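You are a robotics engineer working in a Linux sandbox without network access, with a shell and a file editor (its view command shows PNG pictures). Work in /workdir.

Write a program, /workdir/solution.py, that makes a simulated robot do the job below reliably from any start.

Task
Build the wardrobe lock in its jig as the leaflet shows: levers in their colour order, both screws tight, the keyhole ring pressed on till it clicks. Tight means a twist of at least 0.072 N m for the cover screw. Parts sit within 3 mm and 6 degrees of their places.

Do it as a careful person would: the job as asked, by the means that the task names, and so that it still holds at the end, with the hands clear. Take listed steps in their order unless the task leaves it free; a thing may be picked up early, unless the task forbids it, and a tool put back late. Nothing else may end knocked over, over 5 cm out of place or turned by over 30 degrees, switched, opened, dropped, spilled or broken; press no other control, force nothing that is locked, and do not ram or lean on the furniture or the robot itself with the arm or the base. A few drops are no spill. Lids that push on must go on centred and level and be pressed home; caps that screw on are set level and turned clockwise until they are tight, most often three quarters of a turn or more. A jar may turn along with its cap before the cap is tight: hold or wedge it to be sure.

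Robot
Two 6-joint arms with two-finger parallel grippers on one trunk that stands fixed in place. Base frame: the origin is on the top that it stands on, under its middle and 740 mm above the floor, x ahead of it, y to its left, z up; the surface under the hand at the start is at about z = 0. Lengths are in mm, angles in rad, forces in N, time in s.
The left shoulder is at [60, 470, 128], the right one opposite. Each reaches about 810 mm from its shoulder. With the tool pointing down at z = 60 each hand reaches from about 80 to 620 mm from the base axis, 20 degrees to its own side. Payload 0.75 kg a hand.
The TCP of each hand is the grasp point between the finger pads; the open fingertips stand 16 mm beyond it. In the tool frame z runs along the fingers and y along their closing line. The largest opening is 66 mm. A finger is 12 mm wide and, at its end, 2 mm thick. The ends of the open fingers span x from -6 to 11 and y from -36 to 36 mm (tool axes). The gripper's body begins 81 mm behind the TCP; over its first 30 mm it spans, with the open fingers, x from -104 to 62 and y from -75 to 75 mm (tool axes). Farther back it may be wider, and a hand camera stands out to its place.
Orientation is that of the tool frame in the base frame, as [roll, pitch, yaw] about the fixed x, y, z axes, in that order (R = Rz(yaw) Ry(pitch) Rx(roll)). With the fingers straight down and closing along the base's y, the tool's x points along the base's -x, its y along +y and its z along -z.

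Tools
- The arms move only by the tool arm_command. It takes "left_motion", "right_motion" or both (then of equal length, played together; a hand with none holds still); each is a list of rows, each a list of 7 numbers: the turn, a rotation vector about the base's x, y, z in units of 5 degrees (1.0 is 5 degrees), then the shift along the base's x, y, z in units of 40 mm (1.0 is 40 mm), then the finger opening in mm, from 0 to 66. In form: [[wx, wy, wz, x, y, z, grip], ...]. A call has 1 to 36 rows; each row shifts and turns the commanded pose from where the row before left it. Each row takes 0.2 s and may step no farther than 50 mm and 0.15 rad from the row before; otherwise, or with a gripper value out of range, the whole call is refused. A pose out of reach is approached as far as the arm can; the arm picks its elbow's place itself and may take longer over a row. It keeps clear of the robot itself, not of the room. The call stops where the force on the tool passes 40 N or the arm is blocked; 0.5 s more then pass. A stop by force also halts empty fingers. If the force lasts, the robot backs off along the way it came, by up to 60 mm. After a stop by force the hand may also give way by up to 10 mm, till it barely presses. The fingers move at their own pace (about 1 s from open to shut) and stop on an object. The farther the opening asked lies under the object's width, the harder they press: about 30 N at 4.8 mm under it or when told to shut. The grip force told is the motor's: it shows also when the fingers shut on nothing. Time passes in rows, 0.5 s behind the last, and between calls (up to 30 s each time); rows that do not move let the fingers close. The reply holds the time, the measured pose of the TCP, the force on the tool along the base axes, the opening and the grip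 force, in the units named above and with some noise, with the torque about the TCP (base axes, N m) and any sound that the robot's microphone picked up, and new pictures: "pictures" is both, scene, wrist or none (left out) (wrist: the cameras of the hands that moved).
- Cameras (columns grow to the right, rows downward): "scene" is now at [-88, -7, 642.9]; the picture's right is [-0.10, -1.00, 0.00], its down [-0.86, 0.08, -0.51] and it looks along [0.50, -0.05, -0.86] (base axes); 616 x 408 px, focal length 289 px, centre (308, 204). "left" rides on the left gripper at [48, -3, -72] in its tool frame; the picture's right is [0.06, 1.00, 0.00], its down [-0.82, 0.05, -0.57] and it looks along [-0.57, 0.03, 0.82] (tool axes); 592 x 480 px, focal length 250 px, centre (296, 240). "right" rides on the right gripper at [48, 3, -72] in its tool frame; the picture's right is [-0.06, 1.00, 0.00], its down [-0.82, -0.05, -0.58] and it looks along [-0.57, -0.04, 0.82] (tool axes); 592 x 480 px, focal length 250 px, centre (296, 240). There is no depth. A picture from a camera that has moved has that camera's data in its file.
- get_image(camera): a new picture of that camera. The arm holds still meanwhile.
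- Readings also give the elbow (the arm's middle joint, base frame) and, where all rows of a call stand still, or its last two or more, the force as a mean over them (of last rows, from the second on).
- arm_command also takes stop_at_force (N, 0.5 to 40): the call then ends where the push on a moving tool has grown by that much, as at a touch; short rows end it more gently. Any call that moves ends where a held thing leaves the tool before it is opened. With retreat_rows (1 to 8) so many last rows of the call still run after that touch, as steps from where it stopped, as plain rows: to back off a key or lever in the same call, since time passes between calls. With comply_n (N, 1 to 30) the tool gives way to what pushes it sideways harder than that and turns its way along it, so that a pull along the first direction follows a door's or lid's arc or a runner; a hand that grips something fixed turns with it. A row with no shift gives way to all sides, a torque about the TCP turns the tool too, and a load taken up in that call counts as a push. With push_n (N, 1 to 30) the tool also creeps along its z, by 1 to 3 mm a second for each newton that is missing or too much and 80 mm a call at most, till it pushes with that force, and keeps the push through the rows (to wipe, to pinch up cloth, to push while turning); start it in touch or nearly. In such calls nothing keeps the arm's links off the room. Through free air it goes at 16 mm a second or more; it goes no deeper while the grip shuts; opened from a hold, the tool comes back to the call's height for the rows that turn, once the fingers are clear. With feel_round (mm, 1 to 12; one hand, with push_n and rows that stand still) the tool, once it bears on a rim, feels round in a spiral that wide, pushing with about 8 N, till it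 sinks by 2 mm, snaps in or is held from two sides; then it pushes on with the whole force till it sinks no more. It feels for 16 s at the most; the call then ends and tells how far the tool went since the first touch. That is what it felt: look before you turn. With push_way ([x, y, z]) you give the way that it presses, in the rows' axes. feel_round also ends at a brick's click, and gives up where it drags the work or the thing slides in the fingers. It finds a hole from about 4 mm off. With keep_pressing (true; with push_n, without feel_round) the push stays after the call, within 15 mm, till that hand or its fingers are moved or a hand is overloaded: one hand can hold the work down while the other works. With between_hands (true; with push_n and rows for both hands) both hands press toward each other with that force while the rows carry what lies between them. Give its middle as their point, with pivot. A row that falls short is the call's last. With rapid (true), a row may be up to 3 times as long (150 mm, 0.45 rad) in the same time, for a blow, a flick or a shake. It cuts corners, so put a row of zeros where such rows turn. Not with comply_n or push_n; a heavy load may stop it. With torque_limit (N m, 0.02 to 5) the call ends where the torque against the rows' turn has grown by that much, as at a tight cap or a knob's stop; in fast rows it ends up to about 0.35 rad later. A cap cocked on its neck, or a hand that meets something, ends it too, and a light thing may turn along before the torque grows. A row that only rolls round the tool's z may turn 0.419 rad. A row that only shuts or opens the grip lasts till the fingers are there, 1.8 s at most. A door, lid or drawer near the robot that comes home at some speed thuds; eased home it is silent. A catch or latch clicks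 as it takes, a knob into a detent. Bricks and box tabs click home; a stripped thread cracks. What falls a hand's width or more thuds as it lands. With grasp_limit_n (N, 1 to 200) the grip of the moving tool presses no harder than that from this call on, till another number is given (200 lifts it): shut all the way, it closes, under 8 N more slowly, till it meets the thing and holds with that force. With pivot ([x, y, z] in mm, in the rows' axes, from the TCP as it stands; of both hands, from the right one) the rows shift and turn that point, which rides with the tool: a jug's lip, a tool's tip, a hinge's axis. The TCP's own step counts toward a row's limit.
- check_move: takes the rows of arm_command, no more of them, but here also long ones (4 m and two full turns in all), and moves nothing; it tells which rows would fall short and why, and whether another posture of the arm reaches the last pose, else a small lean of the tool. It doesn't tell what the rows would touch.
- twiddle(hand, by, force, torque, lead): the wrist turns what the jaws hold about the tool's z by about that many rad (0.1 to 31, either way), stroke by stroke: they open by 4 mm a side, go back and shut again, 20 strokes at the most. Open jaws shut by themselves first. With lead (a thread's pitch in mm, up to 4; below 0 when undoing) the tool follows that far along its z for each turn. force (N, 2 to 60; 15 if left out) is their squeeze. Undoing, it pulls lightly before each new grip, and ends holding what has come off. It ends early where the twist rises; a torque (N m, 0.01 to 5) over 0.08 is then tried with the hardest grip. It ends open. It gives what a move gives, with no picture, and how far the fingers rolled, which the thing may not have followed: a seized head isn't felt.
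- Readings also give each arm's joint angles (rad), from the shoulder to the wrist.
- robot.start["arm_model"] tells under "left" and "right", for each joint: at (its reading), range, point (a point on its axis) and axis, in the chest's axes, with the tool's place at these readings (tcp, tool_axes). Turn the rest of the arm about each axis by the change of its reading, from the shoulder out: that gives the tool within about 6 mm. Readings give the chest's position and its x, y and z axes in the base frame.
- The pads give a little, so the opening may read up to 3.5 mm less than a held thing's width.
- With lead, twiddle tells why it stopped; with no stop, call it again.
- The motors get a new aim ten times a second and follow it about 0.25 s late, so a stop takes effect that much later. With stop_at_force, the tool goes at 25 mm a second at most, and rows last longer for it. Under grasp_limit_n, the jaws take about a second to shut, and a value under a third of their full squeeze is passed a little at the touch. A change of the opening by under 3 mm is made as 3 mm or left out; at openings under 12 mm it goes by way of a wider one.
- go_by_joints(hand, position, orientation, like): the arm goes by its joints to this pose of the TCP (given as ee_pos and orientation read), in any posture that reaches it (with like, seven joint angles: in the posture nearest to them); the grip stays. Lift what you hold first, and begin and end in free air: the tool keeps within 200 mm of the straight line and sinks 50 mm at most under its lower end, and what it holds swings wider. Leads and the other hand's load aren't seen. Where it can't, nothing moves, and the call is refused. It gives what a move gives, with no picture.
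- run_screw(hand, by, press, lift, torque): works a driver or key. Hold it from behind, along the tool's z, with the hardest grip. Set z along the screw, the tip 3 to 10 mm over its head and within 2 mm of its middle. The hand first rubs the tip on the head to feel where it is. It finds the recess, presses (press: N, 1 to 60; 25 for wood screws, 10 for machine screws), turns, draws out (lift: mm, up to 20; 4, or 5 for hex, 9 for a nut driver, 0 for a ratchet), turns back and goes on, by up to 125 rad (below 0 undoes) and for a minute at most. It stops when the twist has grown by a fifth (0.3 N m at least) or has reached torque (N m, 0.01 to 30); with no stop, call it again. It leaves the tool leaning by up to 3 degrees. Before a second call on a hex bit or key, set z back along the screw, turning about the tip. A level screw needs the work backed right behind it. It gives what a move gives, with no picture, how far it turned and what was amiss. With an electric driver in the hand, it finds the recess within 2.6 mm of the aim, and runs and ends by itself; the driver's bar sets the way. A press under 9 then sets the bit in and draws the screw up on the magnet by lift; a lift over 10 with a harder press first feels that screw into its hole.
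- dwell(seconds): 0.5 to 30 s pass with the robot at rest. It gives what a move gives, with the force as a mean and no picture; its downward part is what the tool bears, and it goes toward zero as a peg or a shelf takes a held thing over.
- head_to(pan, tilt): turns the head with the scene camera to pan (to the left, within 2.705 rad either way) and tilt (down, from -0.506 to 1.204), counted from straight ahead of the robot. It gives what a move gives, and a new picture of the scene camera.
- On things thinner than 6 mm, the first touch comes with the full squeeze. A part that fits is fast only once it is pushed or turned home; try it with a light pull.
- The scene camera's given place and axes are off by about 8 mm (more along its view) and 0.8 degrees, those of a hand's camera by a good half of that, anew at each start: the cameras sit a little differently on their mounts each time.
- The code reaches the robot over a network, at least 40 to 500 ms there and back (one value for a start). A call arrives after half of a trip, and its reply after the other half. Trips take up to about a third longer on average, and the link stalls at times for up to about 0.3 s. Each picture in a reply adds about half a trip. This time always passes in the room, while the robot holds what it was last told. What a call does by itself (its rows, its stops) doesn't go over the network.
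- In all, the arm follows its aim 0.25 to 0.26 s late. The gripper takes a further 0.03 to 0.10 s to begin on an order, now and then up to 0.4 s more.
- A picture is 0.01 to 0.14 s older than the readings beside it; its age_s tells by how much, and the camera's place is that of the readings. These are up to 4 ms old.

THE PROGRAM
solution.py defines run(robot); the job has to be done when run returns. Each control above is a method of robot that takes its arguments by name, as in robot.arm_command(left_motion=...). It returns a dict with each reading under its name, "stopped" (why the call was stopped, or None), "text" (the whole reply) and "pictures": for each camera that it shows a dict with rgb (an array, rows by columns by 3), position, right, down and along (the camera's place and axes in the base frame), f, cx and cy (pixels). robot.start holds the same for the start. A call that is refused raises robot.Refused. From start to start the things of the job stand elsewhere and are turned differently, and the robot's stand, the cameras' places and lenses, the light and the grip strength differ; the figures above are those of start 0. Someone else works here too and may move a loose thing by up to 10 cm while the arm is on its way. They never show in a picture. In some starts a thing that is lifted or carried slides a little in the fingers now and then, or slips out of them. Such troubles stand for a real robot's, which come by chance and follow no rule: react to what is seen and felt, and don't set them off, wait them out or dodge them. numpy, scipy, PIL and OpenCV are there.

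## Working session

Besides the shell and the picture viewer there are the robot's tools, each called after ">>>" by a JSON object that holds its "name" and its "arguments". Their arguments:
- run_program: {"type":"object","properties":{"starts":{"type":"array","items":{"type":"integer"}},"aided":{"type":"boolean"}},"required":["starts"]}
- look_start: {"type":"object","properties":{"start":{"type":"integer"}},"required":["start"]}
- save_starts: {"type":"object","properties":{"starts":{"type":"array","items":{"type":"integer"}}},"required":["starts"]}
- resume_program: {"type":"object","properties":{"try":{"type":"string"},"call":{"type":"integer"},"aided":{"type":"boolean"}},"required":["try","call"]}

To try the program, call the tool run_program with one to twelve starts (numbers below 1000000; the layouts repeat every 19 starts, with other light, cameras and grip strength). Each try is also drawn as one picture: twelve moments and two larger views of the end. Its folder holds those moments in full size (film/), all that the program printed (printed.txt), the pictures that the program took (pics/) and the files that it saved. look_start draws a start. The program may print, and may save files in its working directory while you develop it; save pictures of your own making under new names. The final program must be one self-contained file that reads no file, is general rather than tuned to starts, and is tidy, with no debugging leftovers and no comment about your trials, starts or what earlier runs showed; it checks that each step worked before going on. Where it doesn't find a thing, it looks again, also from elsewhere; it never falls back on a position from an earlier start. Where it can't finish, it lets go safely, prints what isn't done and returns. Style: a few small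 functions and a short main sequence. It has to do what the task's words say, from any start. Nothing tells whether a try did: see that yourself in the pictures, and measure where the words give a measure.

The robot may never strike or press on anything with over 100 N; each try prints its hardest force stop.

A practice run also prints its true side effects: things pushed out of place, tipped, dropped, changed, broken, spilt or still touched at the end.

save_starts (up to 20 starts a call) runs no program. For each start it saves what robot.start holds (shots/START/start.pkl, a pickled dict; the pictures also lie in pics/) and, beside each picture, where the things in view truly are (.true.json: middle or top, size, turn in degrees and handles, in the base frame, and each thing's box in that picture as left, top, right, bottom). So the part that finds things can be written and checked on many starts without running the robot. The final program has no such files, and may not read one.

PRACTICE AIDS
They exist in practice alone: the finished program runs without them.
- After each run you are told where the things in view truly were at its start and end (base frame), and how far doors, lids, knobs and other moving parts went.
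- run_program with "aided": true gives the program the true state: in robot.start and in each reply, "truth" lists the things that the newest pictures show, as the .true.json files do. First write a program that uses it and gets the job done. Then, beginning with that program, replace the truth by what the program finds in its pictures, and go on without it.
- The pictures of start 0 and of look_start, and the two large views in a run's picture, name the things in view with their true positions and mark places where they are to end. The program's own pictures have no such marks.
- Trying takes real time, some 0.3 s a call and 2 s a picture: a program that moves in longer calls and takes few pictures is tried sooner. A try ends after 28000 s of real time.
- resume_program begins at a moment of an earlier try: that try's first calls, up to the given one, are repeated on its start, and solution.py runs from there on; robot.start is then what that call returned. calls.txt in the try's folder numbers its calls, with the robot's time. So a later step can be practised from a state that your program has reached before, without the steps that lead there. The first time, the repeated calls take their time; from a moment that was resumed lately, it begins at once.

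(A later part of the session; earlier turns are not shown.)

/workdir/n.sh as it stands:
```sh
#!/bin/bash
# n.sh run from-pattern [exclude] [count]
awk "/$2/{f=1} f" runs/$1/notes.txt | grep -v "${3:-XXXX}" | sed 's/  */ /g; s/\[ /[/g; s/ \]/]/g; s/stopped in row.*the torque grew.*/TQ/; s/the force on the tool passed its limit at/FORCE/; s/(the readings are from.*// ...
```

>>> {"name": "run_program", "arguments": {"starts": [0,1,2,10], "aided": true}}

```text
start 0: the program ran to its end; ended at 14 s after 5 calls; force stops 0; side effects: none; picture: runs/049_start0/film.png
truly, at the start (base frame, mm): lock case middle [212.0, -105.0, 21.0], turned 3.0 degrees; lock bolt middle [363.0, -289.0, 31.0], turned -90.0 degrees; key barrel middle [120.0, -156.0, 14.0], turned 167.0 degrees; red lock lever middle [401.0, 208.0, 23.0], turned -90.0 degrees; white lock lever middle [282.0, 108.0, 23.0], turned -90.0 degrees; blue lock lever middle [344.0, 191.0, 23.0], turned -81.0 degrees; purple lock lever middle [402.0, 108.0, 23.0], turned -90.0 degrees; green lock lever middle [284.0, 208.0, 23.0], turned -88.0 degrees; black lock lever middle [341.0, 108.0, 23.0], turned -90.0 degrees; lock cover middle [438.0, -290.0, 23.0], turned -90.0 degrees; cover screw middle [509.0, -290.0, 4.0], turned -59.0 degrees; cover screw middle [488.0, -180.0, 4.0], turned 63.0 degrees; keyhole ring middle [478.0, -73.0, 4.0], turned -143.0 degrees; lock leaflet middle [629.0, -46.0, 133.0], turned -91.0 degrees; cross screwdriver middle [287.0, -436.0, 15.0], turned -20.0 degrees; new spring middle [293.0, 460.0, 20.0], turned -90.0 degrees
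truly, at the end (base frame, mm): lock case middle [212.0, -105.0, 21.0], turned 3.0 degrees; lock bolt middle [363.0, -289.0, 31.0], turned -90.0 degrees; guide sleeve middle [93.0, -38.0, 9.0], turned -107.0 degrees; key barrel middle [120.0, -156.0, 14.0], turned 167.0 degrees; red lock lever middle [401.0, 208.0, 23.0], turned -90.0 degrees; white lock lever middle [282.0, 108.0, 23.0], turned -90.0 degrees; blue lock lever middle [344.0, 191.0, 23.0], turned -81.0 degrees; purple lock lever middle [402.0, 108.0, 23.0], turned -90.0 degrees; green lock lever middle [284.0, 208.0, 23.0], turned -88.0 degrees; black lock lever middle [341.0, 108.0, 23.0], turned -90.0 degrees; lock cover middle [438.0, -290.0, 23.0], turned -90.0 degrees; keyhole ring middle [478.0, -73.0, 4.0], turned -143.0 degrees; new spring middle [293.0, 460.0, 20.0], turned -90.0 degrees; bridge plate middle [333.0, 640.0, 92.0], turned -90.0 degrees; latch tongue middle [343.0, 640.0, 87.0], turned -90.0 degrees; lock leaflet middle [629.0, -46.0, 133.0], turned -91.0 degrees
 File "solution.py", line 799, in look
    self.picture = self.robot.get_image(camera=self.hand)["pictures"][self.hand]
                   ~~~~~~~~~~~~~~~~~~~~^^^^^^^^^^^^^^^^^^
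  File "solution.py", line 1872, in call
    r = getattr(s._r, name)(**k); CALLS[0] += 1; s.note(r); SIM[0] = r['time_s']
                                                                     ~^^^^^^^^^^
KeyError: 'time_s'

cpu 0 looks 0 calls 5

start 1: the program ran to its end; ended at 13 s after 5 calls; force stops 0; side effects: none; picture: runs/049_start1/film.png
truly, at the start (base frame, mm): lock case middle [137.0, -235.0, 26.0], turned -4.0 degrees; lock bolt middle [263.0, -189.0, 31.0], turned -90.0 degrees; guide sleeve middle [116.0, 164.0, 9.0], turned 125.0 degrees; key barrel middle [327.0, -77.0, 23.0], turned -110.0 degrees; red lock lever middle [301.0, 308.0, 23.0], turned -90.0 degrees; white lock lever middle [182.0, 208.0, 23.0], turned -90.0 degrees; blue lock lever middle [244.0, 303.0, 23.0], turned -89.0 degrees; purple lock lever middle [302.0, 208.0, 23.0], turned -90.0 degrees; green lock lever middle [183.0, 303.0, 23.0], turned -88.0 degrees; black lock lever middle [241.0, 208.0, 23.0], turned -90.0 degrees; lock cover middle [339.0, -196.0, 23.0], turned -88.0 degrees; cover screw middle [166.0, -89.0, 4.0], turned -128.0 degrees; keyhole ring middle [93.0, 29.0, 4.0], turned 165.0 degrees; lock leaflet middle [512.0, 2.0, 133.0], turned -84.0 degrees; cross screwdriver middle [195.0, -336.0, 15.0], turned 6.0 degrees; new spring middle [193.0, 560.0, 20.0], turned -90.0 degrees
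truly, at the end (base frame, mm): lock case middle [137.0, -235.0, 26.0], turned -4.0 degrees; lock bolt middle [263.0, -189.0, 31.0], turned -90.0 degrees; guide sleeve middle [116.0, 164.0, 9.0], turned 125.0 degrees; key barrel middle [327.0, -77.0, 23.0], turned -110.0 degrees; red lock lever middle [301.0, 308.0, 23.0], turned -90.0 degrees; white lock lever middle [182.0, 208.0, 23.0], turned -90.0 degrees; blue lock lever middle [244.0, 303.0, 23.0], turned -89.0 degrees; purple lock lever middle [302.0, 208.0, 23.0], turned -90.0 degrees; green lock lever middle [183.0, 303.0, 23.0], turned -88.0 degrees; black lock lever middle [241.0, 208.0, 23.0], turned -90.0 degrees; lock cover middle [339.0, -196.0, 23.0], turned -88.0 degrees; cover screw middle [166.0, -89.0, 4.0], turned -128.0 degrees; keyhole ring middle [93.0, 29.0, 4.0], turned 165.0 degrees; lock leaflet middle [512.0, 2.0, 133.0], turned -84.0 degrees; new spring middle [193.0, 560.0, 20.0], turned -90.0 degrees; cross screwdriver middle [195.0, -336.0, 15.0], turned 6.0 degrees
 File "solution.py", line 799, in look
    self.picture = self.robot.get_image(camera=self.hand)["pictures"][self.hand]
                   ~~~~~~~~~~~~~~~~~~~~^^^^^^^^^^^^^^^^^^
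  File "solution.py", line 1872, in call
    r = getattr(s._r, name)(**k); CALLS[0] += 1; s.note(r); SIM[0] = r['time_s']
                                                                     ~^^^^^^^^^^
KeyError: 'time_s'

cpu 0 looks 0 calls 5

start 2: the program ran to its end; ended at 12 s after 5 calls; force stops 0; side effects: none; picture: runs/049_start2/film.png
truly, at the start (base frame, mm): lock case middle [377.0, -123.0, 24.0], turned -18.0 degrees; lock bolt middle [313.0, -289.0, 31.0], turned -90.0 degrees; guide sleeve middle [332.0, -30.0, 9.0], turned -103.0 degrees; key barrel middle [455.0, -251.0, 14.0], turned 97.0 degrees; red lock lever middle [351.0, 208.0, 23.0], turned -90.0 degrees; white lock lever middle [236.0, 107.0, 23.0], turned -89.0 degrees; blue lock lever middle [293.0, 205.0, 23.0], turned -98.0 degrees; purple lock lever middle [350.0, 111.0, 23.0], turned -86.0 degrees; green lock lever middle [242.0, 214.0, 21.0], turned -90.0 degrees; black lock lever middle [297.0, 124.0, 23.0], turned -92.0 degrees; lock cover middle [388.0, -290.0, 23.0], turned -90.0 degrees; cover screw middle [316.0, 4.0, 4.0], turned 28.0 degrees; keyhole ring middle [422.0, 192.0, 4.0], turned 14.0 degrees; lock leaflet middle [584.0, -68.0, 133.0], turned -90.0 degrees; new spring middle [243.0, 460.0, 20.0], turned -90.0 degrees; cross screwdriver middle [322.0, -453.0, 15.0], turned 20.0 degrees
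truly, at the end (base frame, mm): lock case middle [377.0, -123.0, 24.0], turned -18.0 degrees; lock bolt middle [313.0, -289.0, 31.0], turned -90.0 degrees; guide sleeve middle [332.0, -30.0, 9.0], turned -103.0 degrees; key barrel middle [455.0, -251.0, 14.0], turned 97.0 degrees; red lock lever middle [351.0, 208.0, 23.0], turned -90.0 degrees; white lock lever middle [236.0, 107.0, 23.0], turned -89.0 degrees; blue lock lever middle [293.0, 205.0, 23.0], turned -98.0 degrees; purple lock lever middle [350.0, 111.0, 23.0], turned -86.0 degrees; green lock lever middle [242.0, 214.0, 21.0], turned -90.0 degrees; black lock lever middle [297.0, 124.0, 23.0], turned -92.0 degrees; lock cover middle [388.0, -290.0, 23.0], turned -90.0 degrees; cover screw middle [316.0, 4.0, 4.0], turned 28.0 degrees; keyhole ring middle [422.0, 192.0, 4.0], turned 14.0 degrees; new spring middle [243.0, 460.0, 20.0], turned -90.0 degrees; bridge plate middle [283.0, 640.0, 92.0], turned -90.0 degrees; latch tongue middle [293.0, 640.0, 87.0], turned -90.0 degrees
 File "solution.py", line 799, in look
    self.picture = self.robot.get_image(camera=self.hand)["pictures"][self.hand]
                   ~~~~~~~~~~~~~~~~~~~~^^^^^^^^^^^^^^^^^^
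  File "solution.py", line 1872, in call
    r = getattr(s._r, name)(**k); CALLS[0] += 1; s.note(r); SIM[0] = r['time_s']
                                                                     ~^^^^^^^^^^
KeyError: 'time_s'

cpu 0 looks 0 calls 5

start 10: the program ran to its end; ended at 12 s after 5 calls; force stops 0; side effects: none; picture: runs/049_start10/film.png
truly, at the start (base frame, mm): lock case middle [198.0, 108.0, 15.0], turned 48.0 degrees; lock bolt middle [363.0, -189.0, 31.0], turned -90.0 degrees; key barrel middle [478.0, 18.0, 14.0], turned 48.0 degrees; red lock lever middle [403.0, 315.0, 23.0], turned -96.0 degrees; white lock lever middle [282.0, 208.0, 23.0], turned -90.0 degrees; blue lock lever middle [350.0, 311.0, 23.0], turned -90.0 degrees; purple lock lever middle [402.0, 208.0, 23.0], turned -90.0 degrees; green lock lever middle [279.0, 298.0, 23.0], turned -91.0 degrees; black lock lever middle [342.0, 217.0, 23.0], turned -88.0 degrees; lock cover middle [438.0, -190.0, 23.0], turned -90.0 degrees; cover screw middle [230.0, 237.0, 4.0], turned -126.0 degrees; cover screw middle [368.0, 106.0, 4.0], turned -79.0 degrees; keyhole ring middle [178.0, 7.0, 4.0], turned -106.0 degrees; lock leaflet middle [632.0, 20.0, 133.0], turned -90.0 degrees; new spring middle [293.0, 560.0, 20.0], turned -90.0 degrees; cross screwdriver middle [468.0, -328.0, 15.0], turned -6.0 degrees
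truly, at the end (base frame, mm): lock case middle [198.0, 108.0, 15.0], turned 48.0 degrees; lock bolt middle [363.0, -189.0, 31.0], turned -90.0 degrees; guide sleeve middle [486.0, 108.0, 9.0], turned 58.0 degrees; key barrel middle [478.0, 18.0, 14.0], turned 48.0 degrees; red lock lever middle [403.0, 315.0, 23.0], turned -96.0 degrees; white lock lever middle [282.0, 208.0, 23.0], turned -90.0 degrees; blue lock lever middle [350.0, 311.0, 23.0], turned -90.0 degrees; purple lock lever middle [402.0, 208.0, 23.0], turned -90.0 degrees; green lock lever middle [279.0, 298.0, 23.0], turned -91.0 degrees; black lock lever middle [342.0, 217.0, 23.0], turned -88.0 degrees; lock cover middle [438.0, -190.0, 23.0], turned -90.0 degrees; cover screw middle [230.0, 237.0, 4.0], turned -126.0 degrees; cover screw middle [368.0, 106.0, 4.0], turned -79.0 degrees; keyhole ring middle [178.0, 7.0, 4.0], turned -106.0 degrees; new spring middle [293.0, 560.0, 20.0], turned -90.0 degrees; lock leaflet middle [632.0, 20.0, 133.0], turned -90.0 degrees
 File "solution.py", line 799, in look
    self.picture = self.robot.get_image(camera=self.hand)["pictures"][self.hand]
                   ~~~~~~~~~~~~~~~~~~~~^^^^^^^^^^^^^^^^^^
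  File "solution.py", line 1872, in call
    r = getattr(s._r, name)(**k); CALLS[0] += 1; s.note(r); SIM[0] = r['time_s']
                                                                     ~^^^^^^^^^^
KeyError: 'time_s'

cpu 0 looks 0 calls 5
```

```bash
cd /workdir; for s in 0 1; do echo == $s; ./n.sh 049_start$s "done survey" "settle|miss|rolled|hover|down|held|spun|plan|grip|lower|False 0.[6-9]|seated 0.[6-9]" 90 | cut -c1-140; done
```

```text
== 0
== 1
```

```bash
cd /workdir && ls && cat build.sh n.sh hooks.py drops.py
```

```text
arm0.py
arm1.py
base0.py
build.sh
dev.py
drops.py
ds.py
dump.py
exp.py
exp0.py
exp_reduced.py
fit_bolt.py
fit_case.py
fit_driver.py
fit_finger.py
fit_lever.py
fit_screw.py
gt.pkl
gt.py
hooks.py
kin0.py
last.sh
mont.py
n.sh
pics
plot.py
runs
shots
solution.py
src
src_ctx5
src_ctx6
src_ctx7
src_ctx8
start0
sub.py
t.py
t2.py
tdriver.py
tints.pkl
tplan.py
trec.py
tscrew.py
tscrew2.py
up.py
v
#!/bin/bash
# build.sh [extra files...]
cd /workdir; cat src/*.py "$@" > solution.py; python -c "import ast;ast.parse(open('/workdir/solution.py').read())"; wc -l solution.py
#!/bin/bash
# n.sh run from-pattern [exclude] [count]
awk "/$2/{f=1} f" runs/$1/notes.txt | grep -v "${3:-XXXX}" | sed 's/  */ /g; s/\[ /[/g; s/ \]/]/g; s/stopped in row.*the torque grew.*/TQ/; s/the force on the tool passed its limit at/FORCE/; s/(the readings are from.*//; s/approached as far as the arm can//' | cut -c1-170 | head -${4:-1000}


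# ---- development hooks
import pickle, time, traceback, os
np.set_printoptions(precision=1, suppress=True, linewidth=170)
LOG = dict(looks=[], truth={}, notes=[], marks={}, moves=[])
CALLS, SIM, WALL = [0], [0], time.time()
def note(*a):
    line = '%d/%d ' % (CALLS[0], len(LOG['looks']) - 1) + ' '.join('%.2f' % x if isinstance(x, float) else str(np.array(x) if isinstance(x, list) else x) for x in a)
    LOG['notes'].append(line)
def _truths(part):
    key = {'case': 'lock case', 'bolt': 'lock bolt', 'cover': 'lock cover', 'screwdriver': 'cross screwdriver'}.get(part.name, 'cover screw' if 'screw' in part.name else part.name.replace(' lever', ' lock lever'))
    return [t for t in LOG.get('now') or [] if t['name'] == key]
def true(part): return [(t['centre'], t['yaw'], t['tilt']) for t in _truths(part)].__repr__().replace('.0', '')
def err(part, T):
    p = part.shape.points; c = apply(T, (p.min(0) + p.max(0)) / 2 + [0, 0, -1 if part.shape is COVER or 'lever' in part.name else 0])
    return min([c - t['centre'] for t in _truths(part)], key=norm, default=c)
def state(bench):
    return dict(jig=bench.jig, leaflets=bench.leaflets, built={p.name: T for p, T in bench.built.items()},
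                arms=[(a.offsets, a.mount, a.aim, a.opening) for a in bench.arms], views=[v.index for v in bench.views], lock_views=[v.index for v in bench.lock_views], call=CALLS[0])
def checkpoint(bench, name):
    LOG['marks'][name] = state(bench); note('==== done', name, 'wall %.0f cpu %.0f sim %.0f' % (time.time() - WALL, time.process_time(), SIM[0]))
class Spy:
    def __init__(s, robot): s._r = robot; s.start = robot.start; s.Refused = robot.Refused; s.note(robot.start)
    def note(s, r):
        if r.get('pictures') and 'truth' in r: LOG['now'] = r['truth']
    def __getattr__(s, name):
        def call(**k):
            r = getattr(s._r, name)(**k); CALLS[0] += 1; s.note(r); SIM[0] = r['time_s']
            if r['stopped'] or 'out of reach' in r['text']: note('   !!', name, r['stopped'], [l for l in r['text'].split('\n') if 'out of reach' in l].__repr__())
            for l in r['text'].split('\n'):
                if l.startswith(('sound', 'heard')) or 'microphone' in l: note('   ))', l)
            return r
        return call
def restore(robot, run, mark, parts):
    L = pickle.load(open('/workdir/runs/%s/log.pkl' % run, 'rb')); S = L['marks'][mark]
    b = Bench(SimpleNamespace(start=L['start'])); b.robot = robot; b.jig, b.leaflets = S['jig'], S['leaflets']
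    LOG['start'] = L['start']; CALLS[0] = S['call']
    for a, (a.offsets, a.mount, a.aim, a.opening) in [(a, x) for a, x in zip(b.arms, S['arms'])]: a.robot, a.reply = robot, robot.start
    b.built = {p: S['built'][p.name] for p in parts if p.name in S['built']}
    for i in S['views']:
        l = L['looks'][i]; LOG['looks'].append(l)
        v = View(dict(rgb=cv2.imdecode(l['jpg'], 1), f=l['f'], cx=296, cy=240, right=[1, 0, 0], down=[0, 1, 0], along=[0, 0, 1], position=[0, 0, 0]), l['camera'])
        mask_fingers(v, l['tool'], l['width']); v.index = len(LOG['looks']) - 1; b.views.append(v)
    return b
_look = Arm.look
def look(self):
    v = _look(self)
    LOG['looks'].append(dict(h=self.hand, call=CALLS[0], jpg=cv2.imencode('.jpg', self.picture['rgb'], [cv2.IMWRITE_JPEG_QUALITY, 96, cv2.IMWRITE_JPEG_SAMPLING_FACTOR, cv2.IMWRITE_JPEG_SAMPLING_FACTOR_444])[1], f=self.picture['f'], camera=v.camera, tool=self.tool, width=self.width, truth=LOG.get('now')))
    v.index = len(LOG['looks']) - 1
    return v
Arm.look = look
_send = Arm.send
def send(self, rows, **k):
    aim = self.aim.copy(); ok = _send(self, rows, **k); r = self.reply
    LOG['moves'].append((CALLS[0], self.hand, ok and 'push_n' not in k, aim, self.read, r[self.hand + '_contact_force'], r[self.hand + '_wrist_torque'], self.width, r[self.hand + '_grasp_force']))
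    return ok
Arm.send = send
_run = run
def run(robot):
    t = time.process_time(); LOG['start'] = robot.start
    try: _run(Spy(robot))
    except Exception: print(traceback.format_exc()[-400:])
    print('cpu %.0f' % (time.process_time() - t), 'looks', len(LOG['looks']), 'calls', CALLS[0])
    if 'bench' in LOG: LOG['end'] = state(LOG.pop('bench'))
    pickle.dump(LOG, open('log.pkl', 'wb')); open('notes.txt', 'w').write('\n'.join(LOG['notes']) + '\n')
def screws(): return str([(t['centre'], t['yaw'], t['tilt']) for t in LOG.get('now') or [] if 'screw' in t['name'] and 'cross' not in t['name'] and t['centre'][2] > 20]).replace('.0', '')
def extra(r): return ' | '.join(l for l in r['text'].split('\n') if not l.startswith(('time_s', 'left_', 'right_', 'chest', 'head', 'left joints', 'right joints')))
def tw(T): return to_twist(T) * [1, 1, 1, 57.3, 57.3, 57.3]


# ---- reduced job with deliberate drops (development only)
DROP_RATE, N_LEVERS, FAST = 0.6, 2, True
_list_parts, _put, _drive, _calibrate, _run_down = list_parts, put, drive, calibrate, run_down
RNG, DROPPED = [None], set()
def list_parts():
    P = _list_parts(); RNG[0] = np.random.default_rng(int(abs(sum(LOG['start']['left_ee_pos']) * 10)) + int(WALL) // 600)
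    levers = [P[4 + i] for i in sorted(RNG[0].choice(6, N_LEVERS, replace=False))]
    return P[:4] + [replace(l, seat=P[4 + i].seat, entry=P[4 + i].entry) for i, l in enumerate(levers)] + P[10:]
def maybe_drop(bench, arm, part, T):
    r = RNG[0]
    if part.name in DROPPED: return
    DROPPED.add(part.name)
    if r.random() > DROP_RATE * (0.4 if part.shape in (CASE, COVER) else 1): return
    aside = r.normal(0, r.choice([2, 2, 20, 40]), 2)
    T = shift(*aside, r.uniform(0, 30) if norm(aside) < 8 else 32) @ T
    if not within_reach(arm.joints(raised(T, 32))): return
    bench.go(arm, T)
    last, arm.held = arm.tool @ arm.held, None
    arm.grip(part.width + 12); note('#### DROP', part.name, aside, last[2, 3])
    raise Slipped(arm, last)
def put(bench, arm, part):
    maybe_drop(bench, arm, part, raised(placing(bench, arm, part, inv(arm.held))[1], part.entry + 10))
    return _put(bench, arm, part)
def drive(bench, arm, loose):
    if loose:
        stand_driver(bench, arm)
        maybe_drop(bench, arm, DRIVER, raised(arm.tool, -20))
    if FAST and loose:
        for s in loose: aim_driver(bench, arm, s); arm.lift(22)
        loose.clear()
    _drive(bench, arm, loose)
def run_down(bench, screw):
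    if FAST and 'second' in screw.name: return True
    return _run_down(bench, screw)
```

```bash
cd /workdir && wc -l src/* && cat src/00_head* src/10_* src/27_* src/30_*
```

```text
   20 src/00_head.py
   47 src/10_geometry.py
  111 src/20_shape.py
   30 src/22_loft.py
   68 src/25_parts.py
   92 src/27_catalog.py
  176 src/30_view.py
   43 src/32_search.py
   56 src/35_fingers.py
   59 src/40_kin.py
  182 src/45_arm.py
  119 src/50_bench.py
  109 src/55_calibrate.py
  163 src/60_find.py
   72 src/65_plan.py
  250 src/70_handle.py
   51 src/80_driver.py
  144 src/85_fasten.py
   51 src/90_main.py
 1843 total
"""Builds the six-lever wardrobe lock in its jig.

Every part is found by fitting its edges to the hand cameras' pictures. The jig is the
world's reference: seeing it calibrates each arm, and every part is steered onto its
seat by measuring the held part and the jig in the same picture.
Lengths are in mm. Poses are 4x4 matrices.
"""
from dataclasses import dataclass, replace
from functools import cached_property
from types import SimpleNamespace

import cv2
import numpy as np
from scipy.interpolate import PchipInterpolator
from scipy.optimize import least_squares
from scipy.spatial.transform import Rotation

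inv = np.linalg.inv
norm = np.linalg.norm
rad = np.radians


# ---------------------------------------------------------------- poses

def pose(p=(0, 0, 0), R=np.eye(3)):
    T = np.eye(4)
    T[:3, :3], T[:3, 3] = R, p
    return T


def shift(x=0.0, y=0.0, z=0.0):
    return pose((x, y, z))


def turn(axis, degrees):
    """Turn about 'x', 'y', 'z' or a unit vector."""
    axis = np.eye(3)["xyz".index(axis)] if isinstance(axis, str) else np.asarray(axis)
    return pose(R=cv2.Rodrigues(axis * rad(degrees))[0])


def from_twist(x):
    return pose(x[:3], cv2.Rodrigues(np.array(x[3:], float))[0])


def to_twist(T):
    return np.r_[T[:3, 3], Rotation.from_matrix(T[:3, :3]).as_rotvec()]


def apply(T, points):
    return np.asarray(points, float) @ T[:3, :3].T + T[:3, 3]


def unit(v):
    return v / np.maximum(norm(v, axis=-1, keepdims=True), 1e-9)


def yaw_of(T):
    return np.degrees(np.arctan2(T[1, 0], T[0, 0]))


def tilt_of(T):
    return np.degrees(np.arccos(np.clip(T[2, 2], -1, 1)))


def spread(xy, z, tilt, yaw):
    """Standard deviations of a pose, from mm and degrees."""
    return np.array([xy, xy, z, rad(tilt), rad(tilt), rad(yaw)])


@dataclass(eq=False)
class Part:
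    """What the program knows of a part. Points are in the part's own frame."""
    name: str
    shape: Shape
    seat: np.ndarray  # its pose in the lock
    entry: float  # how far above its seat it first meets the lock
    keys: list  # the points that have to be lined up
    grip: tuple  # the point between the pads
    depth: float  # how far the fingertips reach past that point
    width: float
    paint: tuple  # its tint against that of wood
    patch: list  # points that show the paint
    size: tuple  # the length and breadth of the painted patch
    levels: tuple  # heights at which it may rest
    rests: tuple = (np.eye(4),)  # the ways it may lie
    leans: tuple = ()  # further tilts that it may have
    holds: tuple = ()  # other places to grip it, from grip, that serve to move it out of a corner
    round: bool = False
    play: float = 0.5  # how well it has to be lined up
    leeway: float = 1.6  # how far from its seat it may seem to sit
    plain: float = 0.58  # the least belief in a fit that shows the part plainly
    fallen: bool = False

    @property
    def middle(self):
        return np.mean(self.patch, 0)


STEEL, BRASS = (-0.35, -0.07, 0.25), (0.33, 0.35, 0.3)
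LEVERS = [("red", 16, (0.35, -0.75, -0.17)), ("white", 13, (-0.34, -0.08, 0.55)), ("blue", 18, (-0.87, -0.19, -0.05)),
          ("purple", 14, (-0.54, -0.76, -0.05)), ("green", 17, (-0.39, 0.58, -0.15)), ("black", 15, (-0.34, -0.13, -0.4))]
PROPPED = [turn("x", a) @ turn("y", b) for a in (-7, 0, 7) for b in (-7, 0, 7)]


def dots(xs, ys, z):
    return [(x, y, z) for x in xs for y in ys]


def list_parts():
    """The parts in the leaflet's order."""
    rolled = [turn("x", a) for a in (-45, -33, -20, 0, 20, 33, 45)]
    parts = [
        Part("case", CASE, np.eye(4), 9.7, dots((-25, 25), [0], 0), (0, 0, 15), 6, 58,
             STEEL, dots(range(-30, 31, 15), (-9, 0, 14), FLOOR), (104, 58), (0, 10), leans=PROPPED,
             holds=dots((-25, 25), [0], 0), play=0.8),
        Part("bolt", BOLT, shift(-11, 10, FLOOR), 26, [(-41, 0, 0), (15, 0, 0)], (-50, 0, 10), 4, 19.6,
             STEEL, dots((-15, 10, 22, 32), (-2, 6), 2) + dots((-48, -36), (-5, 5), 15.7), (110, 20), (0, 12, 22),
             leans=PROPPED, holds=[(16, 0, 0), (36, 0, -7), (75, 0, -7)]),
        Part("key barrel", BARREL, shift(*KEY, FLOOR), 14.5, [(0, 0, 0)], (0, 0, 22), 4.5, 12,
             BRASS, loop(arc(0, 0, 4.2), 28), (12, 12), (0, 10), round=True, plain=0.52),
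        Part("guide sleeve", SLEEVE, shift(*GUIDE, FLOOR), 14.5, [(0, 0, 0)], (0, 0, 13.5), 3.5, 10.7,
             (-0.26, -0.07, -0.5), loop(arc(0, 0, 4), 17), (11, 11), (0, 10), round=True)]
    for i, (colour, belly, paint) in enumerate(LEVERS):
        z = FLOOR + LEAF * (i + 1)
        parts.append(Part(colour + " lever", lever_shape(belly), shift(*PIVOT, z), 29 - z, [(0, 0, 0)], (-5, 0, 1.2), 3, 19,
                          paint, dots([-51], (-6, 0, 6), 2) + dots((-44, -36, -28), (-8, 8.3), 2), (34, 24), (0, 12, 22),
                          leans=rolled, holds=dots((-15, -44), [0], 0)))
    parts.append(Part("cover", COVER, shift(z=RIM), 10, [(*KEY, 0), (*PIVOT, 0)], (0, 0, 1), 2.5, 58,
                      STEEL, dots((-40, -20, 0, 20, 42), (-5, 3, 20), 2), (104, 58), (0, 12, 22),
                      leans=PROPPED, holds=dots((-25, 25), [0], 0)))
    for side, boss in zip(("first", "second"), BOSSES):
        parts.append(Part(side + " screw", SCREW, shift(*boss, RIM - 2), 4, [(0, 0, 0)], (0, 0, 11.5), 2.5, 8.6,
                          (-0.27, -0.03, 0.1), [(0, 0, z) for z in (3, 5, 7, 10, 11, 12)], (14, 7), (0, 10),
                          rests=[shift(z=1.9) @ turn("y", 75)], round=True, leeway=2.3, plain=0.45))
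    parts.append(Part("keyhole ring", RING, shift(*KEY, RIM + 2), 8, [(0, 0, 0)], (0, 0, 4.5), 3, 22,
                      BRASS, loop(arc(0, 0, 8), 8), (22, 22), (0, 10), round=True, leeway=2.3, plain=0.52))
    return parts


def resting(part, R):
    """The pose of the part turned by R with its lowest point on the table."""
    return shift(z=-apply(R, part.shape.points)[:, 2].min()) @ R


def tumbled(part):
    """The part as it may lie after a fall."""
    if part is DRIVER:
        turns = [turn("y", a) for a in (-95, -87, -80)]
    elif part.round:
        turns = [turn("y", a) for a in {RING: (0, 30, 180), SCREW: (0, 40, 75, 180)}.get(part.shape, (0, 30, 60, 90, 120, 180))]
    else:
        turns = [turn("x", a) for a in (0, -22, 22, 180)] + [turn("y", a) for a in (-15, 15)]
        turns += [turn("x", a) for a in (-90, 90) if part.shape is BOLT]
    return replace(part, rests=[resting(part, R) for R in turns], levels=(0, 11, 22, 35), leans=PROPPED, fallen=True)


DRIVER = Part("screwdriver", SCREWDRIVER, shift(53, 12, 13) @ turn("z", 180), 0, [(0, 0, 0)], (0, 0, 165), 8, 31.3,
              (-0.39, -0.04, -0.2), dots([13], (-6, 0, 6), 135) + dots([14], (-6, 0, 6), 176), (62, 32), (0,),
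              rests=[shift(z=6) @ turn("y", -87)], plain=0.5)


# ---------------------------------------------------------------- pictures and edge fits

class View:
    """A picture with the pose of its camera, and masks of what the fingers leave free and of what is new in it."""

    def __init__(self, picture, camera=None):
        self.rgb, self.f = picture["rgb"], picture["f"]
        self.centre = np.array([picture["cx"], picture["cy"]]) - 0.5
        axes = np.array([picture["right"], picture["down"], picture["along"]]).T
        self.camera = pose(picture["position"], axes) if camera is None else camera
        self.free, self.fresh = np.ones((2, *self.rgb.shape[:2]), "u1")
        self.arm = self.tool = None
        image = cv2.GaussianBlur(self.rgb.astype("f4"), (0, 0), 0.7)
        self.level = np.median(image[:200:3, ::3])
        self.log = np.log(image + 0.5 * self.level + 2)
        grain = norm(np.diff(self.log[:200:2], axis=1), axis=2)
        self.faint = max(0.03, 3.5 * np.median(grain))
        self.fields = {}

    @property
    def eye(self):
        return self.camera[:3, 3]

    @cached_property
    def tint(self):
        """Each pixel's warmth (red over blue), greenness and brightness, as logarithms."""
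        r, g, b = np.moveaxis(np.log(cv2.GaussianBlur(self.rgb.astype("f4"), (0, 0), 0.8) + 0.06 * self.level + 1), 2, 0)
        return np.dstack([r - b, 2 * g - r - b, (r + g + b) / 3]).astype("f4")

    @cached_property
    def contrast(self):
        """The tint less that of the bare wood nearby."""
        warmth, green, _ = np.moveaxis(self.tint, 2, 0)
        wood = ((warmth - 0.12) / 0.2).clip(0, 1) ** 2 * (np.abs(green - 0.08) < 0.11) * self.free
        sums = np.dstack([self.tint * wood[..., None], wood]).astype("f4")
        sums = cv2.blur(sums, (51, 51)) + 0.15 * sums.mean((0, 1)) + 1e-6
        return self.tint - sums[..., :3] / sums[..., 3:]

    @cached_property
    def specks(self):
        """How much each pixel looks like a small grey thing: colder than wood, with edges that run every way."""
        def blur(image, by):
            return cv2.GaussianBlur(image.astype("f4"), (0, 0), by)
        slope = np.dstack(np.gradient(self.tint[..., 2]))
        dx, dy = np.moveaxis(slope / (norm(slope, axis=2, keepdims=True) + 0.06), 2, 0)
        xx, yy, xy = blur(dx * dx, 3.5), blur(dy * dy, 3.5), blur(dx * dy, 3.5)
        grey = (blur(self.contrast[..., 0], 1.5) / -0.2).clip(0, 1)
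        return blur(grey, 2) * (xx + yy - np.hypot(xx - yy, 2 * xy)) * cv2.erode(self.free, np.ones((9, 9)))

    def compare(self, before):
        """Count as new only what differs from an earlier view from about the same place."""
        ground = np.array([self.on_plane(self.centre + (u, v), 15) for u in (-150, 150) for v in (-150, 0)])
        warp = cv2.getPerspectiveTransform(*(view.project(ground).astype("f4") for view in (before, self)))
        old = cv2.warpPerspective(before.log, warp, self.free.shape[::-1], borderMode=cv2.BORDER_REPLICATE)
        new = self.log - np.median((self.log - old)[self.free > 0], 0)
        gap = np.maximum(new - cv2.dilate(old, np.ones((3, 3))), cv2.erode(old, np.ones((3, 3))) - new).max(2)
        changed = cv2.blur((gap / self.faint).clip(0, 2), (3, 3)) > 0.9
        self.fresh = cv2.dilate(changed * self.free, np.ones((5, 5)))

    def likeness(self, paint, points):
        """How well the picture has the paint's contrast at the points, from 0 to 1."""
        pixels, hue = self.project(points), np.array(paint[:2])
        contrast = self.sample(self.contrast, pixels)
        if norm(hue) > 0.45:  # a strong colour may be stronger still
            contrast[..., :2] /= np.maximum(1, contrast[..., :2] @ hue / (hue @ hue))[..., None]
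        off = (contrast - paint) / np.r_[0.06 + 0.33 * np.abs(hue), 0.38]
        return np.exp(-0.5 * (off ** 2).sum(-1)) * self.sample(self.free, pixels, cv2.INTER_NEAREST)

    def project(self, points):
        p = apply(inv(self.camera), points)
        return self.f * p[..., :2] / np.maximum(p[..., 2:], 1) + self.centre

    def on_plane(self, pixel, z):
        ray = self.camera[:3, :3] @ np.r_[(pixel - self.centre) / self.f, 1]
        return self.eye + ray * (z - self.eye[2]) / min(ray[2], -0.05)

    def sample(self, image, pixels, how=cv2.INTER_LINEAR):
        return cv2.remap(image, pixels.astype("f4"), None, how)

    def sees(self, points):
        pixels = self.project(points).reshape(1, -1, 2)
        inside = ((pixels > 3) & (pixels < np.array(self.free.shape[::-1]) - 4)).all(2)
        return (inside & (self.sample(self.free, pixels, cv2.INTER_NEAREST) > 0))[0]

    def edge_field(self, slack):
        """For eight directions: how sure it is that such an edge passes near each pixel."""
        if slack not in self.fields:
            dx, dy = (cv2.Sobel(self.log, cv2.CV_32F, 1 - k, k) / 8 for k in (0, 1))
            xx, yy, xy = (dx * dx).sum(2), (dy * dy).sum(2), (dx * dy).sum(2)
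            power, way = xx + yy, 0.5 * np.arctan2(2 * xy, xx - yy)
            ridge = power > 0.4 * cv2.dilate(power, np.ones((3, 3)))
            strength = self.fresh * ridge * power / (power + (1.5 * self.faint) ** 2)
            near = cv2.getStructuringElement(cv2.MORPH_ELLIPSE, (2 * int(slack) + 1,) * 2)
            layers = []
            for k in range(8):
                layer = cv2.dilate(strength * np.cos(way - k * np.pi / 8).astype("f4") ** 8, near)
                layer = cv2.GaussianBlur(layer, (0, 0), 0.5 * slack)
                layer -= 0.5 * cv2.blur(layer, (25, 25))
                layer[self.free == 0] = layer[:, [0, -1]] = layer[[0, -1]] = 0.2
                layers.append(layer)
            self.fields[slack] = np.array(layers)
        return self.fields[slack]

    def find_edges(self, pixels, normals, reach):
        """Offset of the likeliest edge along each normal, and its strength from 0 to 1."""
        s = np.arange(-np.ceil(2 * reach) - 1, np.ceil(2 * reach) + 1.1, 0.5)
        line = pixels[:, None] + normals[:, None] * s[:, None]
        across = normals[:, None, ::-1] * (1, -1)
        profile = sum(self.sample(self.log, line + k * across) for k in (-1, 0, 1)) / 3
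        slope = norm(profile[:, 2:] - profile[:, :-2], axis=2)
        before, here, after = slope[:, :-2], slope[:, 1:-1], slope[:, 2:]
        strength = (here >= before) * (here > after) * here ** 2 / (here ** 2 + self.faint ** 2)
        liking = strength * here ** 0.3 * np.exp(-0.5 * (s[2:-2] / reach) ** 2)
        best = np.arange(len(pixels)), liking.argmax(1)
        bend = np.minimum(before[best] + after[best] - 2 * here[best], -1e-6)
        offset = s[2:-2][best[1]] + np.clip(0.25 * (before[best] - after[best]) / bend, -0.3, 0.3)
        return offset, strength[best] * self.sample(self.fresh, pixels[None], cv2.INTER_NEAREST)[0]


def visible_edges(view, shape, T, others=(), cropped=True):
    """The shape's edge points and tangents that the view shows, in the shape's frame."""
    eye = apply(inv(T), view.eye)
    points, tangents = shape.edges(eye)
    keep = norm(np.cross(tangents, unit(points - eye)), axis=1) > 0.25
    if cropped:
        keep &= view.sees(apply(T, points))
    for other, place in [(shape, T), *others]:
        if keep.any():
            keep[keep] = ~other.hides(apply(inv(place) @ T, points[keep]), apply(inv(place), view.eye))
    return points[keep], tangents[keep]


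def edge_terms(view, points, tangents, T, reach):
    """Pixel offsets to the edges found, their strengths, and their slopes to a twist of T."""
    seen = inv(view.camera) @ T
    p = apply(seen, points)
    pixels = view.f * p[:, :2] / p[:, 2:] + view.centre
    t = tangents @ seen[:3, :3].T
    normals = unit(t[:, :2] - p[:, :2] / p[:, 2:] * t[:, 2:])[:, ::-1] * (1, -1)
    offset, strength = view.find_edges(pixels, normals, reach)
    slope = np.c_[normals, -(normals * p[:, :2]).sum(1) / p[:, 2]] * view.f / p[:, 2:] @ seen[:3, :3]
    return offset, strength, np.c_[slope, np.cross(points, slope)]


class Fit:
    """A fitted pose T, with the share of its edges that were found (score), their number and
    the information matrix about a twist of T."""

    def __init__(self, T, score=0.0, count=0, information=np.zeros((6, 6))):
        self.T, self.score, self.count, self.information = T, score, count, information
        self.merit = score * count / (count + 10)


def fit_edges(views, shape, T, sigma, others=(), reaches=(4, 3, 2, 1.5, 1, 1, 0.7, 0.7), about=None):
    """Fit the shape's pose from the guess T, which is good to sigma in the frame about."""
    frame = np.eye(4) if about is None else inv(T) @ about
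    R, lever = frame[:3, :3], np.cross(np.eye(3), frame[:3, 3])
    to_frame = np.block([[R.T, -R.T @ lever], [np.zeros((3, 3)), R.T]]) / np.array(sigma)[:, None]
    prior, guess = to_frame.T @ to_frame, T
    for i, reach in enumerate(reaches):
        if i % 3 == 0:
            shown = [(view, *visible_edges(view, shape, T, others)) for view in views]
        terms = [edge_terms(*seen, T, reach) for seen in shown if len(seen[1])]
        if not terms:
            return Fit(guess)
        offset, strength, slope = (np.concatenate(part) for part in zip(*terms))
        step, away = np.zeros(6), to_twist(inv(guess) @ T)
        for _ in range(3):
            weight = strength / (1 + ((offset - slope @ step) / (0.6 * reach)) ** 2) ** 2 / max(1, reach) ** 2
            information = slope.T * weight @ slope
            step = np.linalg.solve(information + prior, slope.T @ (weight * offset) - prior @ away)
        T = T @ from_twist(step)
    score = np.mean(strength * np.exp(-0.5 * ((offset - slope @ step) / 0.7) ** 2))
    return Fit(T, score, len(offset), information)
```

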